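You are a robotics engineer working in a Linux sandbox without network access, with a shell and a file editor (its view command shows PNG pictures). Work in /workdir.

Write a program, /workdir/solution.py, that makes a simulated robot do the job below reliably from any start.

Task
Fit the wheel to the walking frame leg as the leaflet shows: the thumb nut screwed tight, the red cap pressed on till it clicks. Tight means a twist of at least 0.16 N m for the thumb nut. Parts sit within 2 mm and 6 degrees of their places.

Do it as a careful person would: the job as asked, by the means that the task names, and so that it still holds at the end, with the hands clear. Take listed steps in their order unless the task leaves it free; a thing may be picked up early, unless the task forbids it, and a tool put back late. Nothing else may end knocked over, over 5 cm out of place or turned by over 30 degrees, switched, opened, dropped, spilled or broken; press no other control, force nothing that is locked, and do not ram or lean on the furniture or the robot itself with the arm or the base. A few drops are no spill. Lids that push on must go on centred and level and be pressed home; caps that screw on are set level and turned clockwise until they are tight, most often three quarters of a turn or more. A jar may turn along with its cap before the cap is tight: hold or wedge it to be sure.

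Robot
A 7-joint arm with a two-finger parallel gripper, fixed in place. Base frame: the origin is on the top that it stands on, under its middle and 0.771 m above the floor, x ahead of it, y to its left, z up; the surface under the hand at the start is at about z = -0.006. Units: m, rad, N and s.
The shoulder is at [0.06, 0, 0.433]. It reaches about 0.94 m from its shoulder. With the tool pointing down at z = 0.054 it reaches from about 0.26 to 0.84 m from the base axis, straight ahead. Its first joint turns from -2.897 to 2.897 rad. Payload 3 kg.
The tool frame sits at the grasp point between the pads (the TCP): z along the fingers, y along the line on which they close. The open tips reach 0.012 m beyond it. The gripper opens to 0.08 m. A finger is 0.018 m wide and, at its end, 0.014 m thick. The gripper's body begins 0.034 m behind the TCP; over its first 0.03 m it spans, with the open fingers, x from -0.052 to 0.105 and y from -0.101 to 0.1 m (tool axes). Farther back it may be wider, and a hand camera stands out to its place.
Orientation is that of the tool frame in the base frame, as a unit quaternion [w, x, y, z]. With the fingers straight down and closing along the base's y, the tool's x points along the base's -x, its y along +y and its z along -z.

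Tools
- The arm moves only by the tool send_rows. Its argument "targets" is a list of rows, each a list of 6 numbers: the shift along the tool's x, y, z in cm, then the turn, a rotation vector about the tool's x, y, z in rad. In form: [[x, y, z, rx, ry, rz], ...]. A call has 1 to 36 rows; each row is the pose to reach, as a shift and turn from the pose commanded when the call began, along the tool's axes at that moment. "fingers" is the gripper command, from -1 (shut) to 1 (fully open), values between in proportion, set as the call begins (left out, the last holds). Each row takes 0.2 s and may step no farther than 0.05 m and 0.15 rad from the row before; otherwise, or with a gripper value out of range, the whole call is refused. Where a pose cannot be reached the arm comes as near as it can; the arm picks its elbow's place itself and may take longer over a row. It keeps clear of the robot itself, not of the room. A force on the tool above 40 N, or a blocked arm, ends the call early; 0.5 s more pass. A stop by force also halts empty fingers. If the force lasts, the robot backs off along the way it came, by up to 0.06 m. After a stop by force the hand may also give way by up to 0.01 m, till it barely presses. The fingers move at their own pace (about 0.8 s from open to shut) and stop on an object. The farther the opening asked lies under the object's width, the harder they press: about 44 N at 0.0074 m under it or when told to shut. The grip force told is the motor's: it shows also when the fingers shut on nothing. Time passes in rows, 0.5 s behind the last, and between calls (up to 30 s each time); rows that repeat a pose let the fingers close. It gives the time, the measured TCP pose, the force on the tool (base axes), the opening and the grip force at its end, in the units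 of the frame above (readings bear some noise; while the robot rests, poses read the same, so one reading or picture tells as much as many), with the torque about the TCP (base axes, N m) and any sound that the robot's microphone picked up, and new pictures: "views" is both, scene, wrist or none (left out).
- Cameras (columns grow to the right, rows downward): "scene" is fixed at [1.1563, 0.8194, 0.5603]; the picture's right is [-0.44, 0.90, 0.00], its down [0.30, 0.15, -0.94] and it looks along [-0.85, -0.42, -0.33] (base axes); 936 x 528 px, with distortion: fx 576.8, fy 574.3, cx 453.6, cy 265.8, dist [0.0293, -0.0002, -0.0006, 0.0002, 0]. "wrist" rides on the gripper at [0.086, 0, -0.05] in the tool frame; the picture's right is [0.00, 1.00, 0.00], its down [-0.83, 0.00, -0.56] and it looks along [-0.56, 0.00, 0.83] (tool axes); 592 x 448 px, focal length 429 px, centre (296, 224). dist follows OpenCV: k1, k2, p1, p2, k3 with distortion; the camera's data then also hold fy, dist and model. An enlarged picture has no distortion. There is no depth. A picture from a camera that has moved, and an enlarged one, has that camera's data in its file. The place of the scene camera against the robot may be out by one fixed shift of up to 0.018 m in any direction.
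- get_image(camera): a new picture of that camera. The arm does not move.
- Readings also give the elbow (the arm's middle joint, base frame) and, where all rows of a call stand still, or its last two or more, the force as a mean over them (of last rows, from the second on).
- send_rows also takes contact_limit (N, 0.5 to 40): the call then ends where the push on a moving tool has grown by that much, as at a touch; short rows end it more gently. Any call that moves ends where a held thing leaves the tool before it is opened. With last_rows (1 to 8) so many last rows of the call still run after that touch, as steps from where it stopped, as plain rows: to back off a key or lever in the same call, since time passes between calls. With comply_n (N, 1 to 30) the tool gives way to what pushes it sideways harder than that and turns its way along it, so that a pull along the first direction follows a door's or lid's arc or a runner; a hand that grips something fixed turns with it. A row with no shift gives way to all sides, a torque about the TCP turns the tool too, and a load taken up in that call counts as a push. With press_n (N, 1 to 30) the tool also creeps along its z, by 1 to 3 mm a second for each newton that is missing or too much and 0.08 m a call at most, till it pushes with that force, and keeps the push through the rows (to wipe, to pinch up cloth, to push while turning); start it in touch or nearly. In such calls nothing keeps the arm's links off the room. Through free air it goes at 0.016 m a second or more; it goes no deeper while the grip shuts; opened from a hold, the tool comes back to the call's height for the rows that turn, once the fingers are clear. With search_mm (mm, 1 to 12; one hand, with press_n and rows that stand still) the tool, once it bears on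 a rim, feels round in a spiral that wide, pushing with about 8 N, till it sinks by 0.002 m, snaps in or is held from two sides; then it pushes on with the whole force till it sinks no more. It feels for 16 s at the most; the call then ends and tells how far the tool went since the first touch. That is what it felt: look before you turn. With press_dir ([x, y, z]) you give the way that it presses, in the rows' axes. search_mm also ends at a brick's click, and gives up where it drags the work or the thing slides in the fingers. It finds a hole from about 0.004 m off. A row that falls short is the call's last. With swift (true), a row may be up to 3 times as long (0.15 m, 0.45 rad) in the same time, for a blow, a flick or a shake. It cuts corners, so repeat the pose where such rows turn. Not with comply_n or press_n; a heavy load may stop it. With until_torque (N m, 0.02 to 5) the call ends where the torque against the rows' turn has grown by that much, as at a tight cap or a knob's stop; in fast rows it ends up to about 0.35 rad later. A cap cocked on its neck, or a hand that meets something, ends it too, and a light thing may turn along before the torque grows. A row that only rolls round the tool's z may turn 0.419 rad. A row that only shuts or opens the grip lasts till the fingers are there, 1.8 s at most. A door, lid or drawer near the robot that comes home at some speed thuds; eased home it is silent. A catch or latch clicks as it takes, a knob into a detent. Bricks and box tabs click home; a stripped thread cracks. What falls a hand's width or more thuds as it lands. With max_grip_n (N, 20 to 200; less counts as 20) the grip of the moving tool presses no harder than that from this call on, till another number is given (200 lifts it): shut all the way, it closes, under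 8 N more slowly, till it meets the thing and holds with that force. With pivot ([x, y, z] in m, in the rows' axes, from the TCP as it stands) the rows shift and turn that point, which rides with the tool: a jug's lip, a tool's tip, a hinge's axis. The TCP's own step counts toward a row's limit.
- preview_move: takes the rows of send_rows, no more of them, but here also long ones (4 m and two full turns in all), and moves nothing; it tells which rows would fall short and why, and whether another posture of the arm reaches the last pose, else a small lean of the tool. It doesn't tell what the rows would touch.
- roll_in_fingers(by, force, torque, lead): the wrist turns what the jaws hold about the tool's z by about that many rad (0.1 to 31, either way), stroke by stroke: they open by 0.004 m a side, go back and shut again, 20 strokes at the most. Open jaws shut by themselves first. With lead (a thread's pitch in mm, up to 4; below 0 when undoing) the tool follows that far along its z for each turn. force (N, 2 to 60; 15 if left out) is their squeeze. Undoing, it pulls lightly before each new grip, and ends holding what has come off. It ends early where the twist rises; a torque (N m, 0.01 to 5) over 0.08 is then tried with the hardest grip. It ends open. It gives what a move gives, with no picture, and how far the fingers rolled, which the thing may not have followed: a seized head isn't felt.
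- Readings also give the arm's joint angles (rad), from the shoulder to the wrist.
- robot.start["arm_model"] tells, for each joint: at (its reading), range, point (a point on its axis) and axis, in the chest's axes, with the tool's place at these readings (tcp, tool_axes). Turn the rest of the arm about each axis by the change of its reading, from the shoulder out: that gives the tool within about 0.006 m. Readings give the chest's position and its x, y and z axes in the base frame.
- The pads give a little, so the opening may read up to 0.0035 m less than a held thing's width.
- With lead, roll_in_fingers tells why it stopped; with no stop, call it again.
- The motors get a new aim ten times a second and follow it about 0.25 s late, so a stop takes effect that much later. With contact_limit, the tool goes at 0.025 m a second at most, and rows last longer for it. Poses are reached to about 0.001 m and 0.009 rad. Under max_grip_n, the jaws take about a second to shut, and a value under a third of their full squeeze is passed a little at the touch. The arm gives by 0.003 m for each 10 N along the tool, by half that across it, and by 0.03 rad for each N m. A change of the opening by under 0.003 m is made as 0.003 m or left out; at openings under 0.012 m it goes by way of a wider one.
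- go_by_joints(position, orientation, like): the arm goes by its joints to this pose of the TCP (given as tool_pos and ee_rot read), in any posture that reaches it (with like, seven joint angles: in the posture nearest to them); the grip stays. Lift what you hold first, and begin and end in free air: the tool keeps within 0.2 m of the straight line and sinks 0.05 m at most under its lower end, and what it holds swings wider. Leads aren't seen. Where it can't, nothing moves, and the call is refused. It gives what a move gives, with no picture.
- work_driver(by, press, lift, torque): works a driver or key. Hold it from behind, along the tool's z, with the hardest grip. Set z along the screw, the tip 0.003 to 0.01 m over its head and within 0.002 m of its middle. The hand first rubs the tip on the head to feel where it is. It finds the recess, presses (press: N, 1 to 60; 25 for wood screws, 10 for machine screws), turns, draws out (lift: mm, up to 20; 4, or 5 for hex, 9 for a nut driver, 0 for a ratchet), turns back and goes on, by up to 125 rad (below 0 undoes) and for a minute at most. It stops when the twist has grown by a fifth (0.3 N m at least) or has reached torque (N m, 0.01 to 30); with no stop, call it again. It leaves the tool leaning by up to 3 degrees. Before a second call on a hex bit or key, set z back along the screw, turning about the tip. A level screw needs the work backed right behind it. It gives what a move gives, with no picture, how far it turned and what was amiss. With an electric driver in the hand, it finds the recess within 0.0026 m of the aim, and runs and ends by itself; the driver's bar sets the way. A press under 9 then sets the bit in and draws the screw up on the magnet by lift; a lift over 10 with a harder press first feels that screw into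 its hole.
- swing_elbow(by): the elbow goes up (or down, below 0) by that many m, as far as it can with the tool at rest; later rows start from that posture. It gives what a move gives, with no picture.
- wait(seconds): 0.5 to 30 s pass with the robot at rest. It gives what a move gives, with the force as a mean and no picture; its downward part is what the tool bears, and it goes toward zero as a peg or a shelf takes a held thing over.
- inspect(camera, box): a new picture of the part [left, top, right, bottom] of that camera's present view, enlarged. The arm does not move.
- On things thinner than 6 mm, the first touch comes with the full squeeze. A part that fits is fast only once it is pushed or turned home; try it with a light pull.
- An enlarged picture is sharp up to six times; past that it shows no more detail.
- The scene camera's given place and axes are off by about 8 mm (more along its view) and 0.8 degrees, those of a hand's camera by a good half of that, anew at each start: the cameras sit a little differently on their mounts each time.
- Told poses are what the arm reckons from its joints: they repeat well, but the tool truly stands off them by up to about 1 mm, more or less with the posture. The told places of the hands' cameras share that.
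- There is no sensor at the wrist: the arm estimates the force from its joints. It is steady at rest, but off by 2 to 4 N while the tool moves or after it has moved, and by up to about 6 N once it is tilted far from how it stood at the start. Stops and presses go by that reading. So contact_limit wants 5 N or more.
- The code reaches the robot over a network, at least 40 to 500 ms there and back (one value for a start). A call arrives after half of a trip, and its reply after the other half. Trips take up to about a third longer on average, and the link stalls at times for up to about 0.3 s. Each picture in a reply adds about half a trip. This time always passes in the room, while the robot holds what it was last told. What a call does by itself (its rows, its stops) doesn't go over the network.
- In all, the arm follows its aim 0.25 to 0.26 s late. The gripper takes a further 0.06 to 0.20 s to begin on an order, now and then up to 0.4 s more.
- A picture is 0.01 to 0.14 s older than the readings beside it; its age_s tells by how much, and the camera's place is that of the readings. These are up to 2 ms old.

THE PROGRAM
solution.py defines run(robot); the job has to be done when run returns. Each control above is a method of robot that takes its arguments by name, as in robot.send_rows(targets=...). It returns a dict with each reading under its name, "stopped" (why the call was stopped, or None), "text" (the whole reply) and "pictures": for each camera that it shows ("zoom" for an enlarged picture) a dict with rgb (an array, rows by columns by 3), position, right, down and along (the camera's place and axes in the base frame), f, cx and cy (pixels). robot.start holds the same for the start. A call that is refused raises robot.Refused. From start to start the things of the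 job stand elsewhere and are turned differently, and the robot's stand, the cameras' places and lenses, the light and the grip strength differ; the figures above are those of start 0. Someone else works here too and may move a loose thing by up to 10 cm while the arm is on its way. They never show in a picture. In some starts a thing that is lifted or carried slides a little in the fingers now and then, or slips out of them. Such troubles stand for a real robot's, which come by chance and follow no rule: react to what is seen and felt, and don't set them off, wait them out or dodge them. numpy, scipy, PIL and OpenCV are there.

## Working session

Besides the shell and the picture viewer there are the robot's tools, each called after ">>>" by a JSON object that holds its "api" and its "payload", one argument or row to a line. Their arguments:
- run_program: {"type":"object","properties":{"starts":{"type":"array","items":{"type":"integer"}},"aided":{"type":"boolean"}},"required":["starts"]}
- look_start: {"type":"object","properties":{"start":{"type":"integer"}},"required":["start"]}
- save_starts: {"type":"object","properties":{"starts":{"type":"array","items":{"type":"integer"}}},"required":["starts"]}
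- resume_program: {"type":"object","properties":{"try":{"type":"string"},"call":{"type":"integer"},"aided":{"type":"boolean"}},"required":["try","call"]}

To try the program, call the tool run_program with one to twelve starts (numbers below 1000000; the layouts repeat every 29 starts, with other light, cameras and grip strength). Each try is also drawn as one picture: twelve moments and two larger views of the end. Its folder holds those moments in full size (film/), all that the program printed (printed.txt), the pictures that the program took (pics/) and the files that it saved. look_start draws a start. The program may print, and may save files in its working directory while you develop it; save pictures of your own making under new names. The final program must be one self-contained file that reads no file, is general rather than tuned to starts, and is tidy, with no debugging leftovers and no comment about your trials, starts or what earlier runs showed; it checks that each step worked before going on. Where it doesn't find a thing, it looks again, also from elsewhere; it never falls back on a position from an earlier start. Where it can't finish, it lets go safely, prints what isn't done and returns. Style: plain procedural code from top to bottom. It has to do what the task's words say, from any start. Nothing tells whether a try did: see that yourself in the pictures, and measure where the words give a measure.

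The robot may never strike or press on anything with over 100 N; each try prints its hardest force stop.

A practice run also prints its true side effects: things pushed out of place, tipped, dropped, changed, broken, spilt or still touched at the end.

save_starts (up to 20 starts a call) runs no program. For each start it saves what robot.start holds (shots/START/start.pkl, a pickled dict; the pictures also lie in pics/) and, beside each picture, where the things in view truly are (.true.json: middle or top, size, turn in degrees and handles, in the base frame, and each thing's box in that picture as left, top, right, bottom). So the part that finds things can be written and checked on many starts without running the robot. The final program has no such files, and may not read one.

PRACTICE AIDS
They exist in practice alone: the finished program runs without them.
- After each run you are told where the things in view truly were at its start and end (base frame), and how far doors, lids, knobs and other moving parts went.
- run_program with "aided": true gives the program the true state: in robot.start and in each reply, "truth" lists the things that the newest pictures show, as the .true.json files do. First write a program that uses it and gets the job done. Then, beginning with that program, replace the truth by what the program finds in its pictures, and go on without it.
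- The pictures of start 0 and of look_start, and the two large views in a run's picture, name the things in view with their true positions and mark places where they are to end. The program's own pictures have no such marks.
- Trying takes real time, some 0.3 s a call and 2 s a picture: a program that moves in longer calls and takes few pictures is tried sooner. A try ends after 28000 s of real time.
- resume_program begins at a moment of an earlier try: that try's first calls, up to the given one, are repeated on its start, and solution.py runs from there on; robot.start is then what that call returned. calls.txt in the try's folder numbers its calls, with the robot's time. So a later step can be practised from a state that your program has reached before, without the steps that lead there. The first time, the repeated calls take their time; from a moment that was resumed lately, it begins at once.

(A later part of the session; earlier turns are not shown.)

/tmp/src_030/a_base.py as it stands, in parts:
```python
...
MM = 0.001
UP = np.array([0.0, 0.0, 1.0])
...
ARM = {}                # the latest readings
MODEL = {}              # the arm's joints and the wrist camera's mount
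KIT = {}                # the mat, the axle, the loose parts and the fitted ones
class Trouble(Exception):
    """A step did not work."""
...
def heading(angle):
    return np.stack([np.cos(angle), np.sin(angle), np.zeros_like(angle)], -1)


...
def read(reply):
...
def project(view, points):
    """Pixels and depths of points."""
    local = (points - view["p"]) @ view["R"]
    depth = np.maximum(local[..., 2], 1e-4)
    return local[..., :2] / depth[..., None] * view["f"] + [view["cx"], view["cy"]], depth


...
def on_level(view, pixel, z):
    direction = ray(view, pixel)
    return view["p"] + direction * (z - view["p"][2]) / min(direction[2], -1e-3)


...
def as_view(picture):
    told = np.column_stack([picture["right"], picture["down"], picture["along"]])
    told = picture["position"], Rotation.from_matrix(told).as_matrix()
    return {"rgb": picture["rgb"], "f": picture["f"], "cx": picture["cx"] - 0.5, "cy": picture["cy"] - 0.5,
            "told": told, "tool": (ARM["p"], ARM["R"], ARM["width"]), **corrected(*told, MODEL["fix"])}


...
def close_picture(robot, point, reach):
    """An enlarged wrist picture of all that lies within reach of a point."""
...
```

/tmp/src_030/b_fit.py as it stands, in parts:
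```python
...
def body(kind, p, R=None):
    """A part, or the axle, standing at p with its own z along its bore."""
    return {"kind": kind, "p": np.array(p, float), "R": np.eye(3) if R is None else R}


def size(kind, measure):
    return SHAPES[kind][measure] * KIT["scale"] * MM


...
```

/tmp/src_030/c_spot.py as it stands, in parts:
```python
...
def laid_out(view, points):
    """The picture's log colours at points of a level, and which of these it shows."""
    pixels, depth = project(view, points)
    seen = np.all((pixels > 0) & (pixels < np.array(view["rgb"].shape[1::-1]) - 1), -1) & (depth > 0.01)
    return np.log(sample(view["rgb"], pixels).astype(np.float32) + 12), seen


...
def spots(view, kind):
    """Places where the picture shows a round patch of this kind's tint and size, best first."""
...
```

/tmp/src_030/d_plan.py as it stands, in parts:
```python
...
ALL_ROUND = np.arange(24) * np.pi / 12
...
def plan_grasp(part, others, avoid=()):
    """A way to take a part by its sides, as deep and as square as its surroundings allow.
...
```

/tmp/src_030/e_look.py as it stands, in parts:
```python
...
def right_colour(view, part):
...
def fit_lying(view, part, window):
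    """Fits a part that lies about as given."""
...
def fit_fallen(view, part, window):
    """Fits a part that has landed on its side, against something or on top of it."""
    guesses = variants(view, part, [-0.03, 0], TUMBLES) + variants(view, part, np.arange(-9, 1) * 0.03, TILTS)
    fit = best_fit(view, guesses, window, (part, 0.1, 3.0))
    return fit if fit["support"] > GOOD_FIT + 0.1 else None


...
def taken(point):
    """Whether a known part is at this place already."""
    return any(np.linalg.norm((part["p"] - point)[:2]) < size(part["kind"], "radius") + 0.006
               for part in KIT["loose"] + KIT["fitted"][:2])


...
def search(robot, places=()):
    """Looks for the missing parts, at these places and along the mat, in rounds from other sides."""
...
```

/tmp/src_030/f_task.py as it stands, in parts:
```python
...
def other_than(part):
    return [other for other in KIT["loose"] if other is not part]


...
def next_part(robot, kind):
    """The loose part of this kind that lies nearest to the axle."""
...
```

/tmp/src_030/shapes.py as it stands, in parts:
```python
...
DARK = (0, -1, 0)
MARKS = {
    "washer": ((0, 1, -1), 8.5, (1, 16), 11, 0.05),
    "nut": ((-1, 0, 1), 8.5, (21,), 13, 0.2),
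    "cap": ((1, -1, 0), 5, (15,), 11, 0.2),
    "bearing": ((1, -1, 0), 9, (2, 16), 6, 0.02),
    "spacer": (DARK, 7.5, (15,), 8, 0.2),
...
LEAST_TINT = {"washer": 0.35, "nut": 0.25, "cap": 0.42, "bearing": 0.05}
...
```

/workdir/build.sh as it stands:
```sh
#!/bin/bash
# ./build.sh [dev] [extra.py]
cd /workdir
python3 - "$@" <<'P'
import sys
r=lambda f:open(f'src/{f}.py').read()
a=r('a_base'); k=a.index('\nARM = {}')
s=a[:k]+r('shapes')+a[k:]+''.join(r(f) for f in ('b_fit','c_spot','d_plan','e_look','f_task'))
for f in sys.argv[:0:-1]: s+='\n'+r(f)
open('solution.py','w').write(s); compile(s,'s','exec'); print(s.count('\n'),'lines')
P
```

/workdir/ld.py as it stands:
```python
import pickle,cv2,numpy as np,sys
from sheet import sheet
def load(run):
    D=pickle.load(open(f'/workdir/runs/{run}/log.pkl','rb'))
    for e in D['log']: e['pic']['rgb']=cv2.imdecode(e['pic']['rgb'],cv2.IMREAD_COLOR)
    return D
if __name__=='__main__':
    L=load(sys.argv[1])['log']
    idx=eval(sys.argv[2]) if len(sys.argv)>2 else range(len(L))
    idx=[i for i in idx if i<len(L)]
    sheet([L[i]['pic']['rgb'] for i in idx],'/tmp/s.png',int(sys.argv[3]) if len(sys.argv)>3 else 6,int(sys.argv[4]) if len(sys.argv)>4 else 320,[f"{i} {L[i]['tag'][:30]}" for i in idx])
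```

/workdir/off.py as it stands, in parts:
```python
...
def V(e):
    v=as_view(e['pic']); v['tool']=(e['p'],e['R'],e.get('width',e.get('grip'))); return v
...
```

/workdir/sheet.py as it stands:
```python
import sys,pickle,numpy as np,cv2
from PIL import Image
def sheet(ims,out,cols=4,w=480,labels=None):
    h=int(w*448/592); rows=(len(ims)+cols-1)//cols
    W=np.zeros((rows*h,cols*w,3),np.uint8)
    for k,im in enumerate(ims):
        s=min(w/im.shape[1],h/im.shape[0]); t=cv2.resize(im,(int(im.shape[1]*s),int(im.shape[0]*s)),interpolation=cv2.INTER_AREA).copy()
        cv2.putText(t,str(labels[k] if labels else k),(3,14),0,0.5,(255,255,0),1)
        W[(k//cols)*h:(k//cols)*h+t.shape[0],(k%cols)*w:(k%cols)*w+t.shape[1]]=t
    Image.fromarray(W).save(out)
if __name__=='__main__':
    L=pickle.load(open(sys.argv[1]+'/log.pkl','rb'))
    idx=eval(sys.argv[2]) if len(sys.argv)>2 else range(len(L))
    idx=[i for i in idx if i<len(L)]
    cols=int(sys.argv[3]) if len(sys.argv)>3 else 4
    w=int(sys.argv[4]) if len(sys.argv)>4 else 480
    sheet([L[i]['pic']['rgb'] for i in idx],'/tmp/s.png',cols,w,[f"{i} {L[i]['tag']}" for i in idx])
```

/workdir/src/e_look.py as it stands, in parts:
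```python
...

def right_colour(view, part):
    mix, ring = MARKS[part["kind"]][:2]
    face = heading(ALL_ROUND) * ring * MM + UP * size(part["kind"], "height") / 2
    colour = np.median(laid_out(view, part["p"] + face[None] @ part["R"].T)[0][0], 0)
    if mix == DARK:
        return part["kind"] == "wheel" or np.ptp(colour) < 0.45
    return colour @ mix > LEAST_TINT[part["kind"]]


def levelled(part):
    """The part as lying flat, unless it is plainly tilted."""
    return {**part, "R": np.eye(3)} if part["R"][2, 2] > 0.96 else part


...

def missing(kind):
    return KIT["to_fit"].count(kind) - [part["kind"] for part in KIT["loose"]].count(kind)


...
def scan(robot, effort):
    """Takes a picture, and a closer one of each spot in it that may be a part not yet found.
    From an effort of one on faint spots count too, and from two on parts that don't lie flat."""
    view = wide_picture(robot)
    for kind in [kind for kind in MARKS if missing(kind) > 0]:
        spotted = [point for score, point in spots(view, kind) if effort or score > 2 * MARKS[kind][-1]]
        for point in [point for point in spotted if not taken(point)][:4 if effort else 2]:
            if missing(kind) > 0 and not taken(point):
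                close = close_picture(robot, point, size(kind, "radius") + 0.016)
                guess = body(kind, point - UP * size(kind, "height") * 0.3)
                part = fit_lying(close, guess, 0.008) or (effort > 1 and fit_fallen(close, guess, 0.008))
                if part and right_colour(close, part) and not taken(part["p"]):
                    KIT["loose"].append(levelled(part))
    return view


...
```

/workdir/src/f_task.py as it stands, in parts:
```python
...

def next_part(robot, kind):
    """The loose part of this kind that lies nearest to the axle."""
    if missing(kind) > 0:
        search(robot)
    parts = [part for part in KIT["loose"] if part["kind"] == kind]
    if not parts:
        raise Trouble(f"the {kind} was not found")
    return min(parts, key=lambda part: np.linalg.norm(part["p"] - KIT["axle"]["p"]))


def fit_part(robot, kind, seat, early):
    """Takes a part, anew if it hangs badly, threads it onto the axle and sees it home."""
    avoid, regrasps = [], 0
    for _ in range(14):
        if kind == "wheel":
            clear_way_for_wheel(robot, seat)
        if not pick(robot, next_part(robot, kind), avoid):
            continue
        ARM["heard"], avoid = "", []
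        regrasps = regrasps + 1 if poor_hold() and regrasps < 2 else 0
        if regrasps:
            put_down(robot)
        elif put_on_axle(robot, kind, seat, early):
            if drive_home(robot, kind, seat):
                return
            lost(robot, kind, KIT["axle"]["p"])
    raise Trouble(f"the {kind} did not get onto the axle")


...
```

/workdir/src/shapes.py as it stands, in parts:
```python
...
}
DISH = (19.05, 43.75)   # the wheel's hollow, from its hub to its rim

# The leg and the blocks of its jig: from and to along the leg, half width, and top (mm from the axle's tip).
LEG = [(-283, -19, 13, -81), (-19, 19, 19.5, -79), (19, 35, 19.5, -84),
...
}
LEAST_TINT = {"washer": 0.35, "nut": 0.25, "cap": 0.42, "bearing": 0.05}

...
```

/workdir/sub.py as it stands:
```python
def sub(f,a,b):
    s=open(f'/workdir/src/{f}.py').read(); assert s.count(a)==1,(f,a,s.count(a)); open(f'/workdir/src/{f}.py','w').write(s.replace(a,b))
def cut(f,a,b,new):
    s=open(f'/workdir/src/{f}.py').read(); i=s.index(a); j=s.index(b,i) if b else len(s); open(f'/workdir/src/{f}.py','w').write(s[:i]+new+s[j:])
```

```bash
cd /workdir && cat off.py && sed -n 40,100p src/dev.py && cat > t_22.py <<'P'
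EXTRA=('c_spot','d_plan','e_look')
exec(open('/workdir/off.py').read())
import json
from PIL import Image
D=load('031_start22'); MODEL.update(D['model']); KIT.update(D['kit'])
def pic(n):
    j=json.load(open(f'runs/030_start22/pics/{n}.json')); j={k:np.array(v) if isinstance(v,list) else v for k,v in j.items()}
    j['rgb']=np.array(Image.open(f'runs/030_start22/pics/{n}.png').convert('RGB'))
    told=np.column_stack([j['right'],j['down'],j['along']]); R=told@MODEL['mount_R'].T
    ARM.update(R=R,p=j['position']-R@MODEL['mount_p'],width=0.08)
    return as_view(j)
if __name__=='__main__':
  for w,z in (('160_wrist','161_zoom'),('280_wrist','282_zoom')):
    W,Z=pic(w),pic(z)
    for kind in ('cap','bearing'):
        for sc,pt in spots(W,kind):
            px,_=project(Z,pt)
            if np.hypot(*(px-[296,224]))<60:
                g=body(kind,pt-UP*size(kind,'height')*0.3)
                for f in (fit_lying,fit_fallen):
                    r=f(Z,g,0.008)
                    print(z,kind,round(sc,3),f.__name__,r and (round(r['support'],2),r['p'].round(4),r['R'][2,2].round(2),right_colour(Z,r)))
P
python3 t_22.py
```

```text
# offline harness
import sys,pickle
for f in ('a_base','shapes','b_fit')+tuple(globals().get('EXTRA',())): exec(compile(open(f'/workdir/src/{f}.py').read(),f,'exec'),globals())
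ARM.update(p=np.zeros(3),R=np.eye(3),width=0.08)
from ld import load
from sheet import sheet
np.set_printoptions(precision=3,suppress=True,linewidth=200)
NAMES={'axle spacer':'spacer','ball bearing':'bearing','frame wheel':'wheel','thick washer':'washer','thumb nut':'nut','axle cap':'cap'}
def V(e):
    v=as_view(e['pic']); v['tool']=(e['p'],e['R'],e.get('width',e.get('grip'))); return v
def draw(view,*things):
    im=view['rgb'].copy()
    for t in things:
        _,px,n=outline(view,t)
        for p in px: cv2.circle(im,tuple((p*16).round().astype(int)),14,(255,255,0) if t['kind'] not in('washer',) else (255,0,255),-1,cv2.LINE_AA,4)
    return im
def truths(T):
    out=[]
    for t in T:
        if t['centre'] not in [o['centre'] for o in out]: out.append(t)
    return out
def tilt(t): return np.degrees(angle_between(t['R'][:,2],UP))
def setfix(v):
    p,R=v['told']; MODEL['fix']=np.r_[R.T@(v['p']-p),rotvec(R.T@v['R'])]
            for cam, pic in r.get('pictures', {}).items():
                ok, enc = cv2.imencode('.jpg' if _JPG else '.png', pic['rgb'], [cv2.IMWRITE_JPEG_QUALITY, 97, cv2.IMWRITE_JPEG_SAMPLING_FACTOR, cv2.IMWRITE_JPEG_SAMPLING_FACTOR_444] if _JPG else [])
                _LOG.append(dict(n=s.n, tag=_TAG[0] or _who(3), cam=kw.get('camera'), pic={**pic, 'rgb': enc}, p=ARM['p'].copy(), R=ARM['R'].copy(), width=ARM['width'], truth=r.get('truth'), fix=MODEL['fix'].copy(), fits=[]))
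                say(f"  #{s.n} picture {len(_LOG)-1} {who}")
            return r
        return f
_JPG = True
_best_fit = best_fit
def best_fit(view, guesses, window, prior):
    t0 = _tm.process_time()
    fit = _best_fit(view, guesses, window, prior)
    if _LOG: _LOG[-1]['fits'].append(dict(fit=dict(fit), guesses=guesses, window=window, prior=prior, scale=KIT['scale']))
    say(f"FIT pic {len(_LOG)-1} {_who(2, 3)} {fit['kind']} sup {fit['support']:.2f} p {fit['p']} tilt {np.degrees(angle_between(fit['R'][:, 2], UP)):.1f} d {np.round((fit['p'] - prior[0]['p']) * 1000, 1).tolist()} {_true(fit['kind'], fit['p'])} cpu {_tm.process_time()-t0:.1f}")
    return fit
def _show(v):
    if isinstance(v, dict) and 'kind' in v: return f"<{v['kind']} {v['p']}>"
    if isinstance(v, dict) and 'cost' in v: return f"<plan cost {v['cost']:.2f} p {v['p']} yaw {np.degrees(yaw_of(v['R'])):.0f} lean {np.degrees(np.arcsin(v['R'][2, 0])):.0f}>"
    if isinstance(v, tuple): return ' '.join(_show(x) for x in v)
    if isinstance(v, (str, bool, type(None), np.bool_)): return str(v)
    if isinstance(v, (int, float)): return f'{v:.4g}'
    return '.'
def _trace(name):
    f = globals()[name]
    def g(*a, **k):
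        say(f">> {name}", *[_show(x) for x in a[1:]])
        r = f(*a, **k)
        say(f"<< {name} = {_show(r)}")
        if name == 'look_in_hand' and r: say('   held', KIT['held']['p'] * 1000, 'axis', KIT['held']['R'][:, 2])
        if name in ('measure_kit',): say('   fix', MODEL['fix'] * 1000, 'scale', KIT['scale'])
        if name == 'measure_kit':
            _TRUTH['now'] = _TRUTH.get('start')
            for t in KIT['loose'] + [KIT['axle']]: say('   part', t['kind'], t['p'], _true(t['kind'], t['p']))
            say('   mat', KIT['mat_middle'], KIT['mat_half'], KIT['mat_z'])
        return r
    globals()[name] = g
for _n in TRACED if 'TRACED' in globals() else ('survey', 'search', 'find_axle', 'see_all_round', 'calibrate', 'measure_kit', 'height_on_axle', 'look_in_hand', 'lost', 'reach_for', 'pick', 'put_down', 'clear_way_for_wheel', 'hover', 'slide_on', 'put_on_axle', 'press_home', 'carried_twist', 'screw_down', 'drive_home', 'fit_part', 'let_go'):
    if _n in globals(): _trace(_n)
_PLANS = []
_plan_grasp = plan_grasp
def plan_grasp(part, others, avoid=()):
    lite = lambda t: {k: v for k, v in t.items() if k != 'view'}
    r = _plan_grasp(part, others, avoid)
    _PLANS.append(dict(part=lite(part), others=[lite(o) for o in others], avoid=list(avoid), arm=dict(ARM), result=r, pic=len(_LOG), who=_who()))
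    return r
_run = run
def run(robot):
    try:
        _TRUTH['start'] = robot.start.get('truth')
        _run(Spy(robot))
    except BaseException:
        say(_tb.format_exc()); raise
    finally:
        _pk.dump(dict(log=_LOG, plans=_PLANS, model=MODEL, kit={k: v for k, v in KIT.items() if k not in ('loose',)}, truth=robot.start.get('truth')), open('log.pkl', 'wb'))
161_zoom cap 0.219 fit_lying (np.float32(0.58), array([0.155, 0.33 , 0.006]), np.float64(0.94), np.True_)
161_zoom cap 0.219 fit_fallen None
161_zoom bearing 0.266 fit_lying (np.float32(0.89), array([0.156, 0.33 , 0.002]), np.float64(0.95), np.True_)
161_zoom bearing 0.266 fit_fallen (np.float32(0.89), array([0.156, 0.33 , 0.002]), np.float64(0.95), np.True_)
282_zoom bearing 0.022 fit_lying None
282_zoom bearing 0.022 fit_fallen (np.float32(0.66), array([-0.003,  0.396,  0.011]), np.float64(0.01), np.True_)
```

```bash
cd /workdir && nproc && cat > t_id.py <<'P'
EXTRA=('c_spot','d_plan','e_look')
exec(open('/workdir/off.py').read())
import glob, os
from multiprocessing import Pool
def tints(view, part, radii):
    mix=MARKS[part['kind']][0]; out=[]
    for r in radii:
        face=heading(ALL_ROUND)*r*MM*KIT['scale']+UP*size(part['kind'],'height')/2
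        c=laid_out(view,part['p']+face[None]@part['R'].T)[0][0]
        out.append(np.percentile(c@mix,[25,50,75]))
    return np.array(out)
def one(run):
    D=load(run); MODEL.update(D['model']); KIT.update(D['kit']); out=[]
    for i,e in enumerate(D['log']):
        if 'scan' in e['tag'] and e['fits']:
            MODEL['fix']=e['fix']; KIT['calibrated']=bool(np.any(e['fix'])); v=V(e)
            F=e['fits'][0]; KIT['scale']=F['scale']; f=F['fit']; k=f['kind']
            if k not in('cap','bearing'): continue
            g=F['prior'][0]; rec=dict(run=run,i=i,asked=k)
            pt=g['p']+UP*size(k,'height')*0.3
            for kind in ('cap','bearing'):
                q=on_level(v,project(v,pt)[0],pt[2]+(MARKS[kind][3]-MARKS[k][3])*MM)
                gg=body(kind,q-UP*size(kind,'height')*0.3)
                globals()['GOOD_FIT']=-1
                r=fit_lying(v,gg,0.008)
                rec[kind]=(float(r['support']),tints(v,r,(2,5) if kind=='cap' else (6.6,9,11.2)))
                if f['support']<0.55 and kind==k:
                    r=fit_fallen(v,gg,0.008); rec['fallen']=(float(r['support']),tints(v,r,(2,5) if kind=='cap' else (6.6,9,11.2)))
            out.append(rec)
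    return out
if __name__=='__main__':
    runs=[os.path.basename(os.path.dirname(f)) for f in sorted(glob.glob('runs/0*/log.pkl')) if os.path.basename(os.path.dirname(f))[:3] in('021','023','025','026','028','029','031')]
    with Pool(4) as P: R=sum(P.map(one,runs,1),[])
    pickle.dump(R,open('/tmp/id.pkl','wb')); print(len(runs),len(R))
P
time OMP_NUM_THREADS=1 OPENBLAS_NUM_THREADS=1 python3 t_id.py
```

```text
2
65 493
real	3m58.623s
user	7m46.831s
sys	0m2.503s
```

```bash
cd /workdir && cat > t_id2.py <<'P'
import pickle,numpy as np
np.set_printoptions(precision=2,suppress=True,linewidth=200)
R=pickle.load(open('/tmp/id.pkl','rb'))
B=[r for r in R if r['bearing'][0]>0.55 and r['bearing'][0]>r['cap'][0]]
C=[r for r in R if r['cap'][0]>0.55 and r['bearing'][0]<=r['cap'][0]]
N=[r for r in R if max(r['cap'][0],r['bearing'][0])<=0.55]
print(len(B),len(C),len(N))
q=lambda x:np.percentile(x,[0,2,10,50,90,98,100])
for n,S in (('B',B),('C',C),('N',N)):
    print(n,'bearing sup',q([r['bearing'][0] for r in S]),'cap sup',q([r['cap'][0] for r in S]))
    print('  bearing ring',q([r['bearing'][1][1,1] for r in S]),'ring-steel',q([r['bearing'][1][1,1]-r['bearing'][1][[0,2],1].max() for r in S]))
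    print('  cap r5 med',q([r['cap'][1][1,1] for r in S]),'q25',q([r['cap'][1][1,0] for r in S]),'r2 med',q([r['cap'][1][0,1] for r in S]))
print('B low'); 
for r in sorted(B,key=lambda r:r['bearing'][1][1,1]-r['bearing'][1][[0,2],1].max())[:6]: print(r['run'],r['i'],r['asked'],round(r['bearing'][0],2),round(r['cap'][0],2),r['bearing'][1][:,1])
print('C odd')
for r in sorted(C,key=lambda r:r['cap'][1][1,0])[:6]+sorted(C,key=lambda r:-r['bearing'][0])[:4]: print(r['run'],r['i'],r['asked'],round(r['bearing'][0],2),round(r['cap'][0],2),r['cap'][1].ravel())
print('B as cap')
for r in sorted(B,key=lambda r:-r['cap'][0])[:8]: print(r['run'],r['i'],r['asked'],round(r['bearing'][0],2),round(r['cap'][0],2),r['cap'][1].ravel())
print('fallen')
for r in sorted([r for r in R if 'fallen' in r],key=lambda r:-r['fallen'][0])[:14]: print(r['run'],r['i'],r['asked'],round(r['fallen'][0],2),r['fallen'][1][:,1],'b/c',round(r['bearing'][0],2),round(r['cap'][0],2))
P
python3 t_id2.py
```

```text
153 228 112
B bearing sup [0.71 0.72 0.76 0.82 0.87 0.89 0.91] cap sup [0.49 0.52 0.57 0.64 0.71 0.76 0.78]
  bearing ring [0.14 0.23 0.33 0.61 0.85 0.89 0.97] ring-steel [0.14 0.24 0.33 0.57 0.81 0.86 0.88]
  cap r5 med [-0.17 -0.11 -0.04  0.04  0.16  0.22  0.28] q25 [-0.2  -0.2  -0.16  0.02  0.1   0.16  0.21] r2 med [-0.29 -0.26 -0.2   0.09  0.18  0.22  0.29]
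C bearing sup [0.17 0.18 0.2  0.24 0.79 0.83 0.86] cap sup [0.72 0.77 0.81 0.86 0.9  0.92 0.93]
  bearing ring [-0.06  0.28  0.41  0.62  0.94  1.16  1.23] ring-steel [-0.7  -0.48 -0.41 -0.    0.57  0.71  0.92]
  cap r5 med [-0.23 -0.19 -0.15  0.75  0.99  1.06  1.12] q25 [-0.27 -0.23 -0.19  0.6   0.83  0.93  1.02] r2 med [-0.23 -0.22 -0.19  0.75  1.05  1.11  1.15]
N bearing sup [0.04 0.09 0.12 0.16 0.2  0.26 0.31] cap sup [0.08 0.21 0.25 0.37 0.42 0.48 0.49]
  bearing ring [-0.01 -0.    0.04  0.17  0.38  0.48  0.81] ring-steel [-0.33 -0.12 -0.06 -0.    0.    0.03  0.8 ]
  cap r5 med [-0.04 -0.01  0.05  0.22  0.38  0.48  0.52] q25 [-0.17 -0.02  0.    0.14  0.31  0.44  0.5 ] r2 med [-0.15 -0.01  0.03  0.21  0.44  0.51  0.58]
B low
023_start61 41 bearing 0.75 0.5 [0.   0.14 0.  ]
021_start61 6 bearing 0.72 0.69 [0.   0.16 0.  ]
023_start61 6 bearing 0.71 0.66 [0.   0.16 0.  ]
021_start43 8 bearing 0.8 0.69 [-0.01  0.23 -0.01]
021_start60 40 bearing 0.79 0.73 [0.   0.25 0.  ]
029_start119 41 bearing 0.86 0.7 [0.04 0.3  0.05]
C odd
023_start75 43 bearing 0.79 0.86 [-0.25 -0.23 -0.21 -0.27 -0.23 -0.21]
021_start67 28 bearing 0.84 0.91 [-0.2  -0.2  -0.2  -0.25 -0.18 -0.11]
029_start128 6 bearing 0.71 0.91 [-0.24 -0.23 -0.21 -0.23 -0.21 -0.19]
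029_start128 37 bearing 0.8 0.81 [-0.23 -0.21 -0.19 -0.23 -0.21 -0.18]
021_start67 40 cap 0.78 0.9 [-0.2  -0.18 -0.18 -0.23 -0.16 -0.14]
029_start128 36 cap 0.79 0.82 [-0.23 -0.21 -0.19 -0.23 -0.21 -0.18]
028_start104 30 bearing 0.86 0.9 [-0.22 -0.21 -0.19 -0.2  -0.18 -0.13]
021_start46 40 bearing 0.86 0.89 [-0.2  -0.19 -0.18 -0.22 -0.18 -0.14]
025_start74 32 bearing 0.84 0.89 [-0.11 -0.11 -0.1  -0.13 -0.11 -0.07]
021_start67 28 bearing 0.84 0.91 [-0.2  -0.2  -0.2  -0.25 -0.18 -0.11]
B as cap
028_start104 4 bearing 0.83 0.78 [-0.23 -0.21 -0.2  -0.2  -0.17 -0.13]
023_start73 37 cap 0.8 0.78 [-0.13 -0.11 -0.08 -0.08 -0.02  0.02]
028_start100 39 bearing 0.78 0.77 [-0.18 -0.13 -0.09 -0.13 -0.11 -0.08]
025_start89 36 bearing 0.83 0.76 [ 0.16  0.17  0.17 -0.02  0.01  0.06]
021_start62 6 bearing 0.78 0.74 [0.01 0.02 0.05 0.   0.01 0.01]
026_start90 52 bearing 0.87 0.74 [ 0.02  0.07  0.09 -0.01  0.01  0.03]
026_start95 42 bearing 0.87 0.74 [0.12 0.16 0.19 0.02 0.12 0.13]
021_start60 40 bearing 0.79 0.73 [ 0.02  0.05  0.05 -0.09 -0.02 -0.01]
fallen
026_start103 59 bearing 0.85 [0.01 0.83 0.01] b/c 0.26 0.88
026_start103 72 bearing 0.85 [0.01 0.83 0.01] b/c 0.26 0.89
026_start103 63 bearing 0.83 [0.12 1.04 0.11] b/c 0.26 0.89
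026_start103 68 bearing 0.77 [0.02 0.83 0.02] b/c 0.38 0.9
028_start116 53 cap 0.7 [0.1 0.1] b/c 0.1 0.24
021_start58 37 cap 0.68 [0.13 0.13] b/c 0.11 0.24
023_start71 40 cap 0.67 [0.34 0.34] b/c 0.26 0.44
021_start47 58 cap 0.65 [0.28 0.25] b/c 0.15 0.27
028_start100 38 cap 0.65 [0.22 0.22] b/c 0.23 0.49
021_start47 38 cap 0.62 [0.24 0.24] b/c 0.14 0.27
029_start120 41 cap 0.56 [0.1 0.1] b/c 0.18 0.27
028_start106 37 cap 0.54 [0.06 0.06] b/c 0.16 0.33
021_start47 57 cap 0.53 [0.24 0.24] b/c 0.14 0.28
028_start102 36 cap 0.5 [0.25 0.24] b/c 0.21 0.38
```

```bash
cd /workdir && python3 - <<'P'
exec(open('/workdir/sub.py').read())
cut('e_look','def right_colour','def levelled','''def face_colour(view, part, radius):
    ring = heading(ALL_ROUND) * radius * KIT["scale"] * MM + UP * size(part["kind"], "height") / 2
    return np.median(laid_out(view, part["p"] + ring[None] @ part["R"].T)[0][0], 0)


def right_colour(view, part):
    """Whether a part's face has the tint of its kind. A bearing's seal is judged against its steel races."""
    mix, ring = MARKS[part["kind"]][:2]
    colour = face_colour(view, part, ring)
    if mix == DARK:
        return part["kind"] == "wheel" or np.ptp(colour) < 0.45
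    plain = max(face_colour(view, part, race) @ mix for race in RACES) if part["kind"] == "bearing" else 0
    return colour @ mix - plain > LEAST_TINT[part["kind"]]


''')
sub('e_look','''def missing(kind):''','''def recognised(view, kind, point, effort):
    """The part of this kind that a close picture shows at a spot, or None.
    The cap's plain outline also fits a bearing, so that is ruled out."""
    guess = body(kind, point - UP * size(kind, "height") * 0.3)
    part = fit_lying(view, guess, 0.008) or (effort > 1 and fit_fallen(view, guess, 0.008))
    if part and right_colour(view, part) and not (kind == "cap" and recognised(view, "bearing", part["p"], effort)):
        return part
    return None


def missing(kind):''')
sub('e_look','''                close = close_picture(robot, point, size(kind, "radius") + 0.016)
                guess = body(kind, point - UP * size(kind, "height") * 0.3)
                part = fit_lying(close, guess, 0.008) or (effort > 1 and fit_fallen(close, guess, 0.008))
                if part and right_colour(close, part) and not taken(part["p"]):
''','''                part = recognised(close_picture(robot, point, size(kind, "radius") + 0.016), kind, point, effort)
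                if part and not taken(part["p"]):
''')
sub('shapes','''DISH = (19.05, 43.75)   # the wheel's hollow, from its hub to its rim
''','''DISH = (19.05, 43.75)   # the wheel's hollow, from its hub to its rim
RACES = (6.6, 11.2)     # a bearing's steel rings, on either side of its red seal
''')
sub('shapes','"bearing": 0.05}','"bearing": 0.07}')
cut('f_task','def next_part','def fit_part','''def next_part(robot, kind):
    """Of the loose parts of this kind that the hand has room to take, the one nearest to the axle.
    Where there is none, one thing may have passed for another, so all are looked for anew."""
    for _ in range(3):
        if missing(kind) > 0:
            search(robot)
        for part in sorted(KIT["loose"], key=lambda part: np.linalg.norm(part["p"] - KIT["axle"]["p"])):
            if part["kind"] == kind and plan_grasp(part, other_than(part) + KIT["fitted"]):
                return part
        KIT["loose"] = []
    raise Trouble(f"the {kind} was not found anywhere that the hand can take it")


''')
P
cat > t_id3.py <<'P'
EXTRA=('c_spot','d_plan','e_look')
exec(open('/workdir/off.py').read())
import glob, os
from multiprocessing import Pool
def old_colour(view, part):
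    mix, ring = MARKS[part["kind"]][:2]
    face = heading(ALL_ROUND) * ring * MM + UP * size(part["kind"], "height") / 2
    colour = np.median(laid_out(view, part["p"] + face[None] @ part["R"].T)[0][0], 0)
    if mix == DARK: return part["kind"] == "wheel" or np.ptp(colour) < 0.45
    return colour @ mix > {**LEAST_TINT,'bearing':0.05}[part["kind"]]
def one(run):
    D=load(run); MODEL.update(D['model']); KIT.update(D['kit']); out=[]
    for i,e in enumerate(D['log']):
        if 'scan' in e['tag'] and e['fits']:
            MODEL['fix']=e['fix']; KIT['calibrated']=bool(np.any(e['fix'])); v=V(e)
            F=e['fits'][0]; KIT['scale']=F['scale']; f=F['fit']; k=f['kind']
            old=f['support']>0.55 and old_colour(v,f)
            pt=F['prior'][0]['p']+UP*size(k,'height')*0.3
            if k in('cap','bearing'):
                new=recognised(v,k,pt,2) is not None
                ruled=None
                if k=='bearing' and new:
                    c=fit_lying(v,body('cap',pt+UP*0.001),0.008)
                    ruled=c and recognised(v,'bearing',c['p'],1) is not None
            else: new=f['support']>0.55 and right_colour(v,f); ruled=None
            out.append((run,i,k,bool(old),bool(new),ruled))
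    return out
if __name__=='__main__':
    runs=[os.path.basename(os.path.dirname(f)) for f in sorted(glob.glob('runs/0*/log.pkl')) if os.path.basename(os.path.dirname(f))[:3] in('021','023','025','026','028','029','031')]
    with Pool(2) as P: R=sum(P.map(one,runs,1),[])
    from collections import Counter
    for k,n in sorted(Counter(str(r[2:]) for r in R).items()): print(k,n)
    print([r for r in R if r[3]!=r[4] or r[5] is False])
P
cat > t_22b.py <<'P'
exec(open('/workdir/t_22.py').read().split("if __name__")[0])
for w,z in (('160_wrist','161_zoom'),('280_wrist','282_zoom'),('172_wrist','173_zoom'),('272_wrist','273_zoom')):
    W,Z=pic(w),pic(z)
    for kind in ('cap','bearing'):
        for sc,pt in spots(W,kind):
            px,_=project(Z,pt)
            if np.hypot(*(px-[296,224]))<60: print(z,kind,[recognised(Z,kind,pt,e) is not None for e in (1,2)])
P
python3 t_22b.py; time OMP_NUM_THREADS=1 OPENBLAS_NUM_THREADS=1 python3 t_id3.py
```

```text
161_zoom cap [False, False]
161_zoom bearing [True, True]
282_zoom bearing [False, False]
173_zoom cap [True, True]
173_zoom bearing [False, False]
273_zoom cap [True, True]
273_zoom bearing [False, False]
('bearing', False, False, None) 15
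('bearing', False, True, False) 4
('bearing', True, True, None) 3
('bearing', True, True, True) 209
('cap', False, False, None) 118
('cap', True, True, None) 144
('nut', False, False, None) 16
('nut', True, True, None) 143
('spacer', True, True, None) 72
('washer', False, False, None) 2
('washer', True, True, None) 140
('wheel', True, True, None) 149
[('026_start103', 59, 'bearing', False, True, False), ('026_start103', 63, 'bearing', False, True, False), ('026_start103', 68, 'bearing', False, True, False), ('026_start103', 72, 'bearing', False, True, False)]
real	4m55.239s
user	9m39.195s
sys	0m2.190s
```

```bash
cd /workdir && ./build.sh; awk 'length>120{print FILENAME": "FNR": "length}' solution.py; md5sum solution.py; cp -r src /tmp/src_032
```

```text
1482 lines
f35d1228a5e442d2f760cc5047ed075e  solution.py
```

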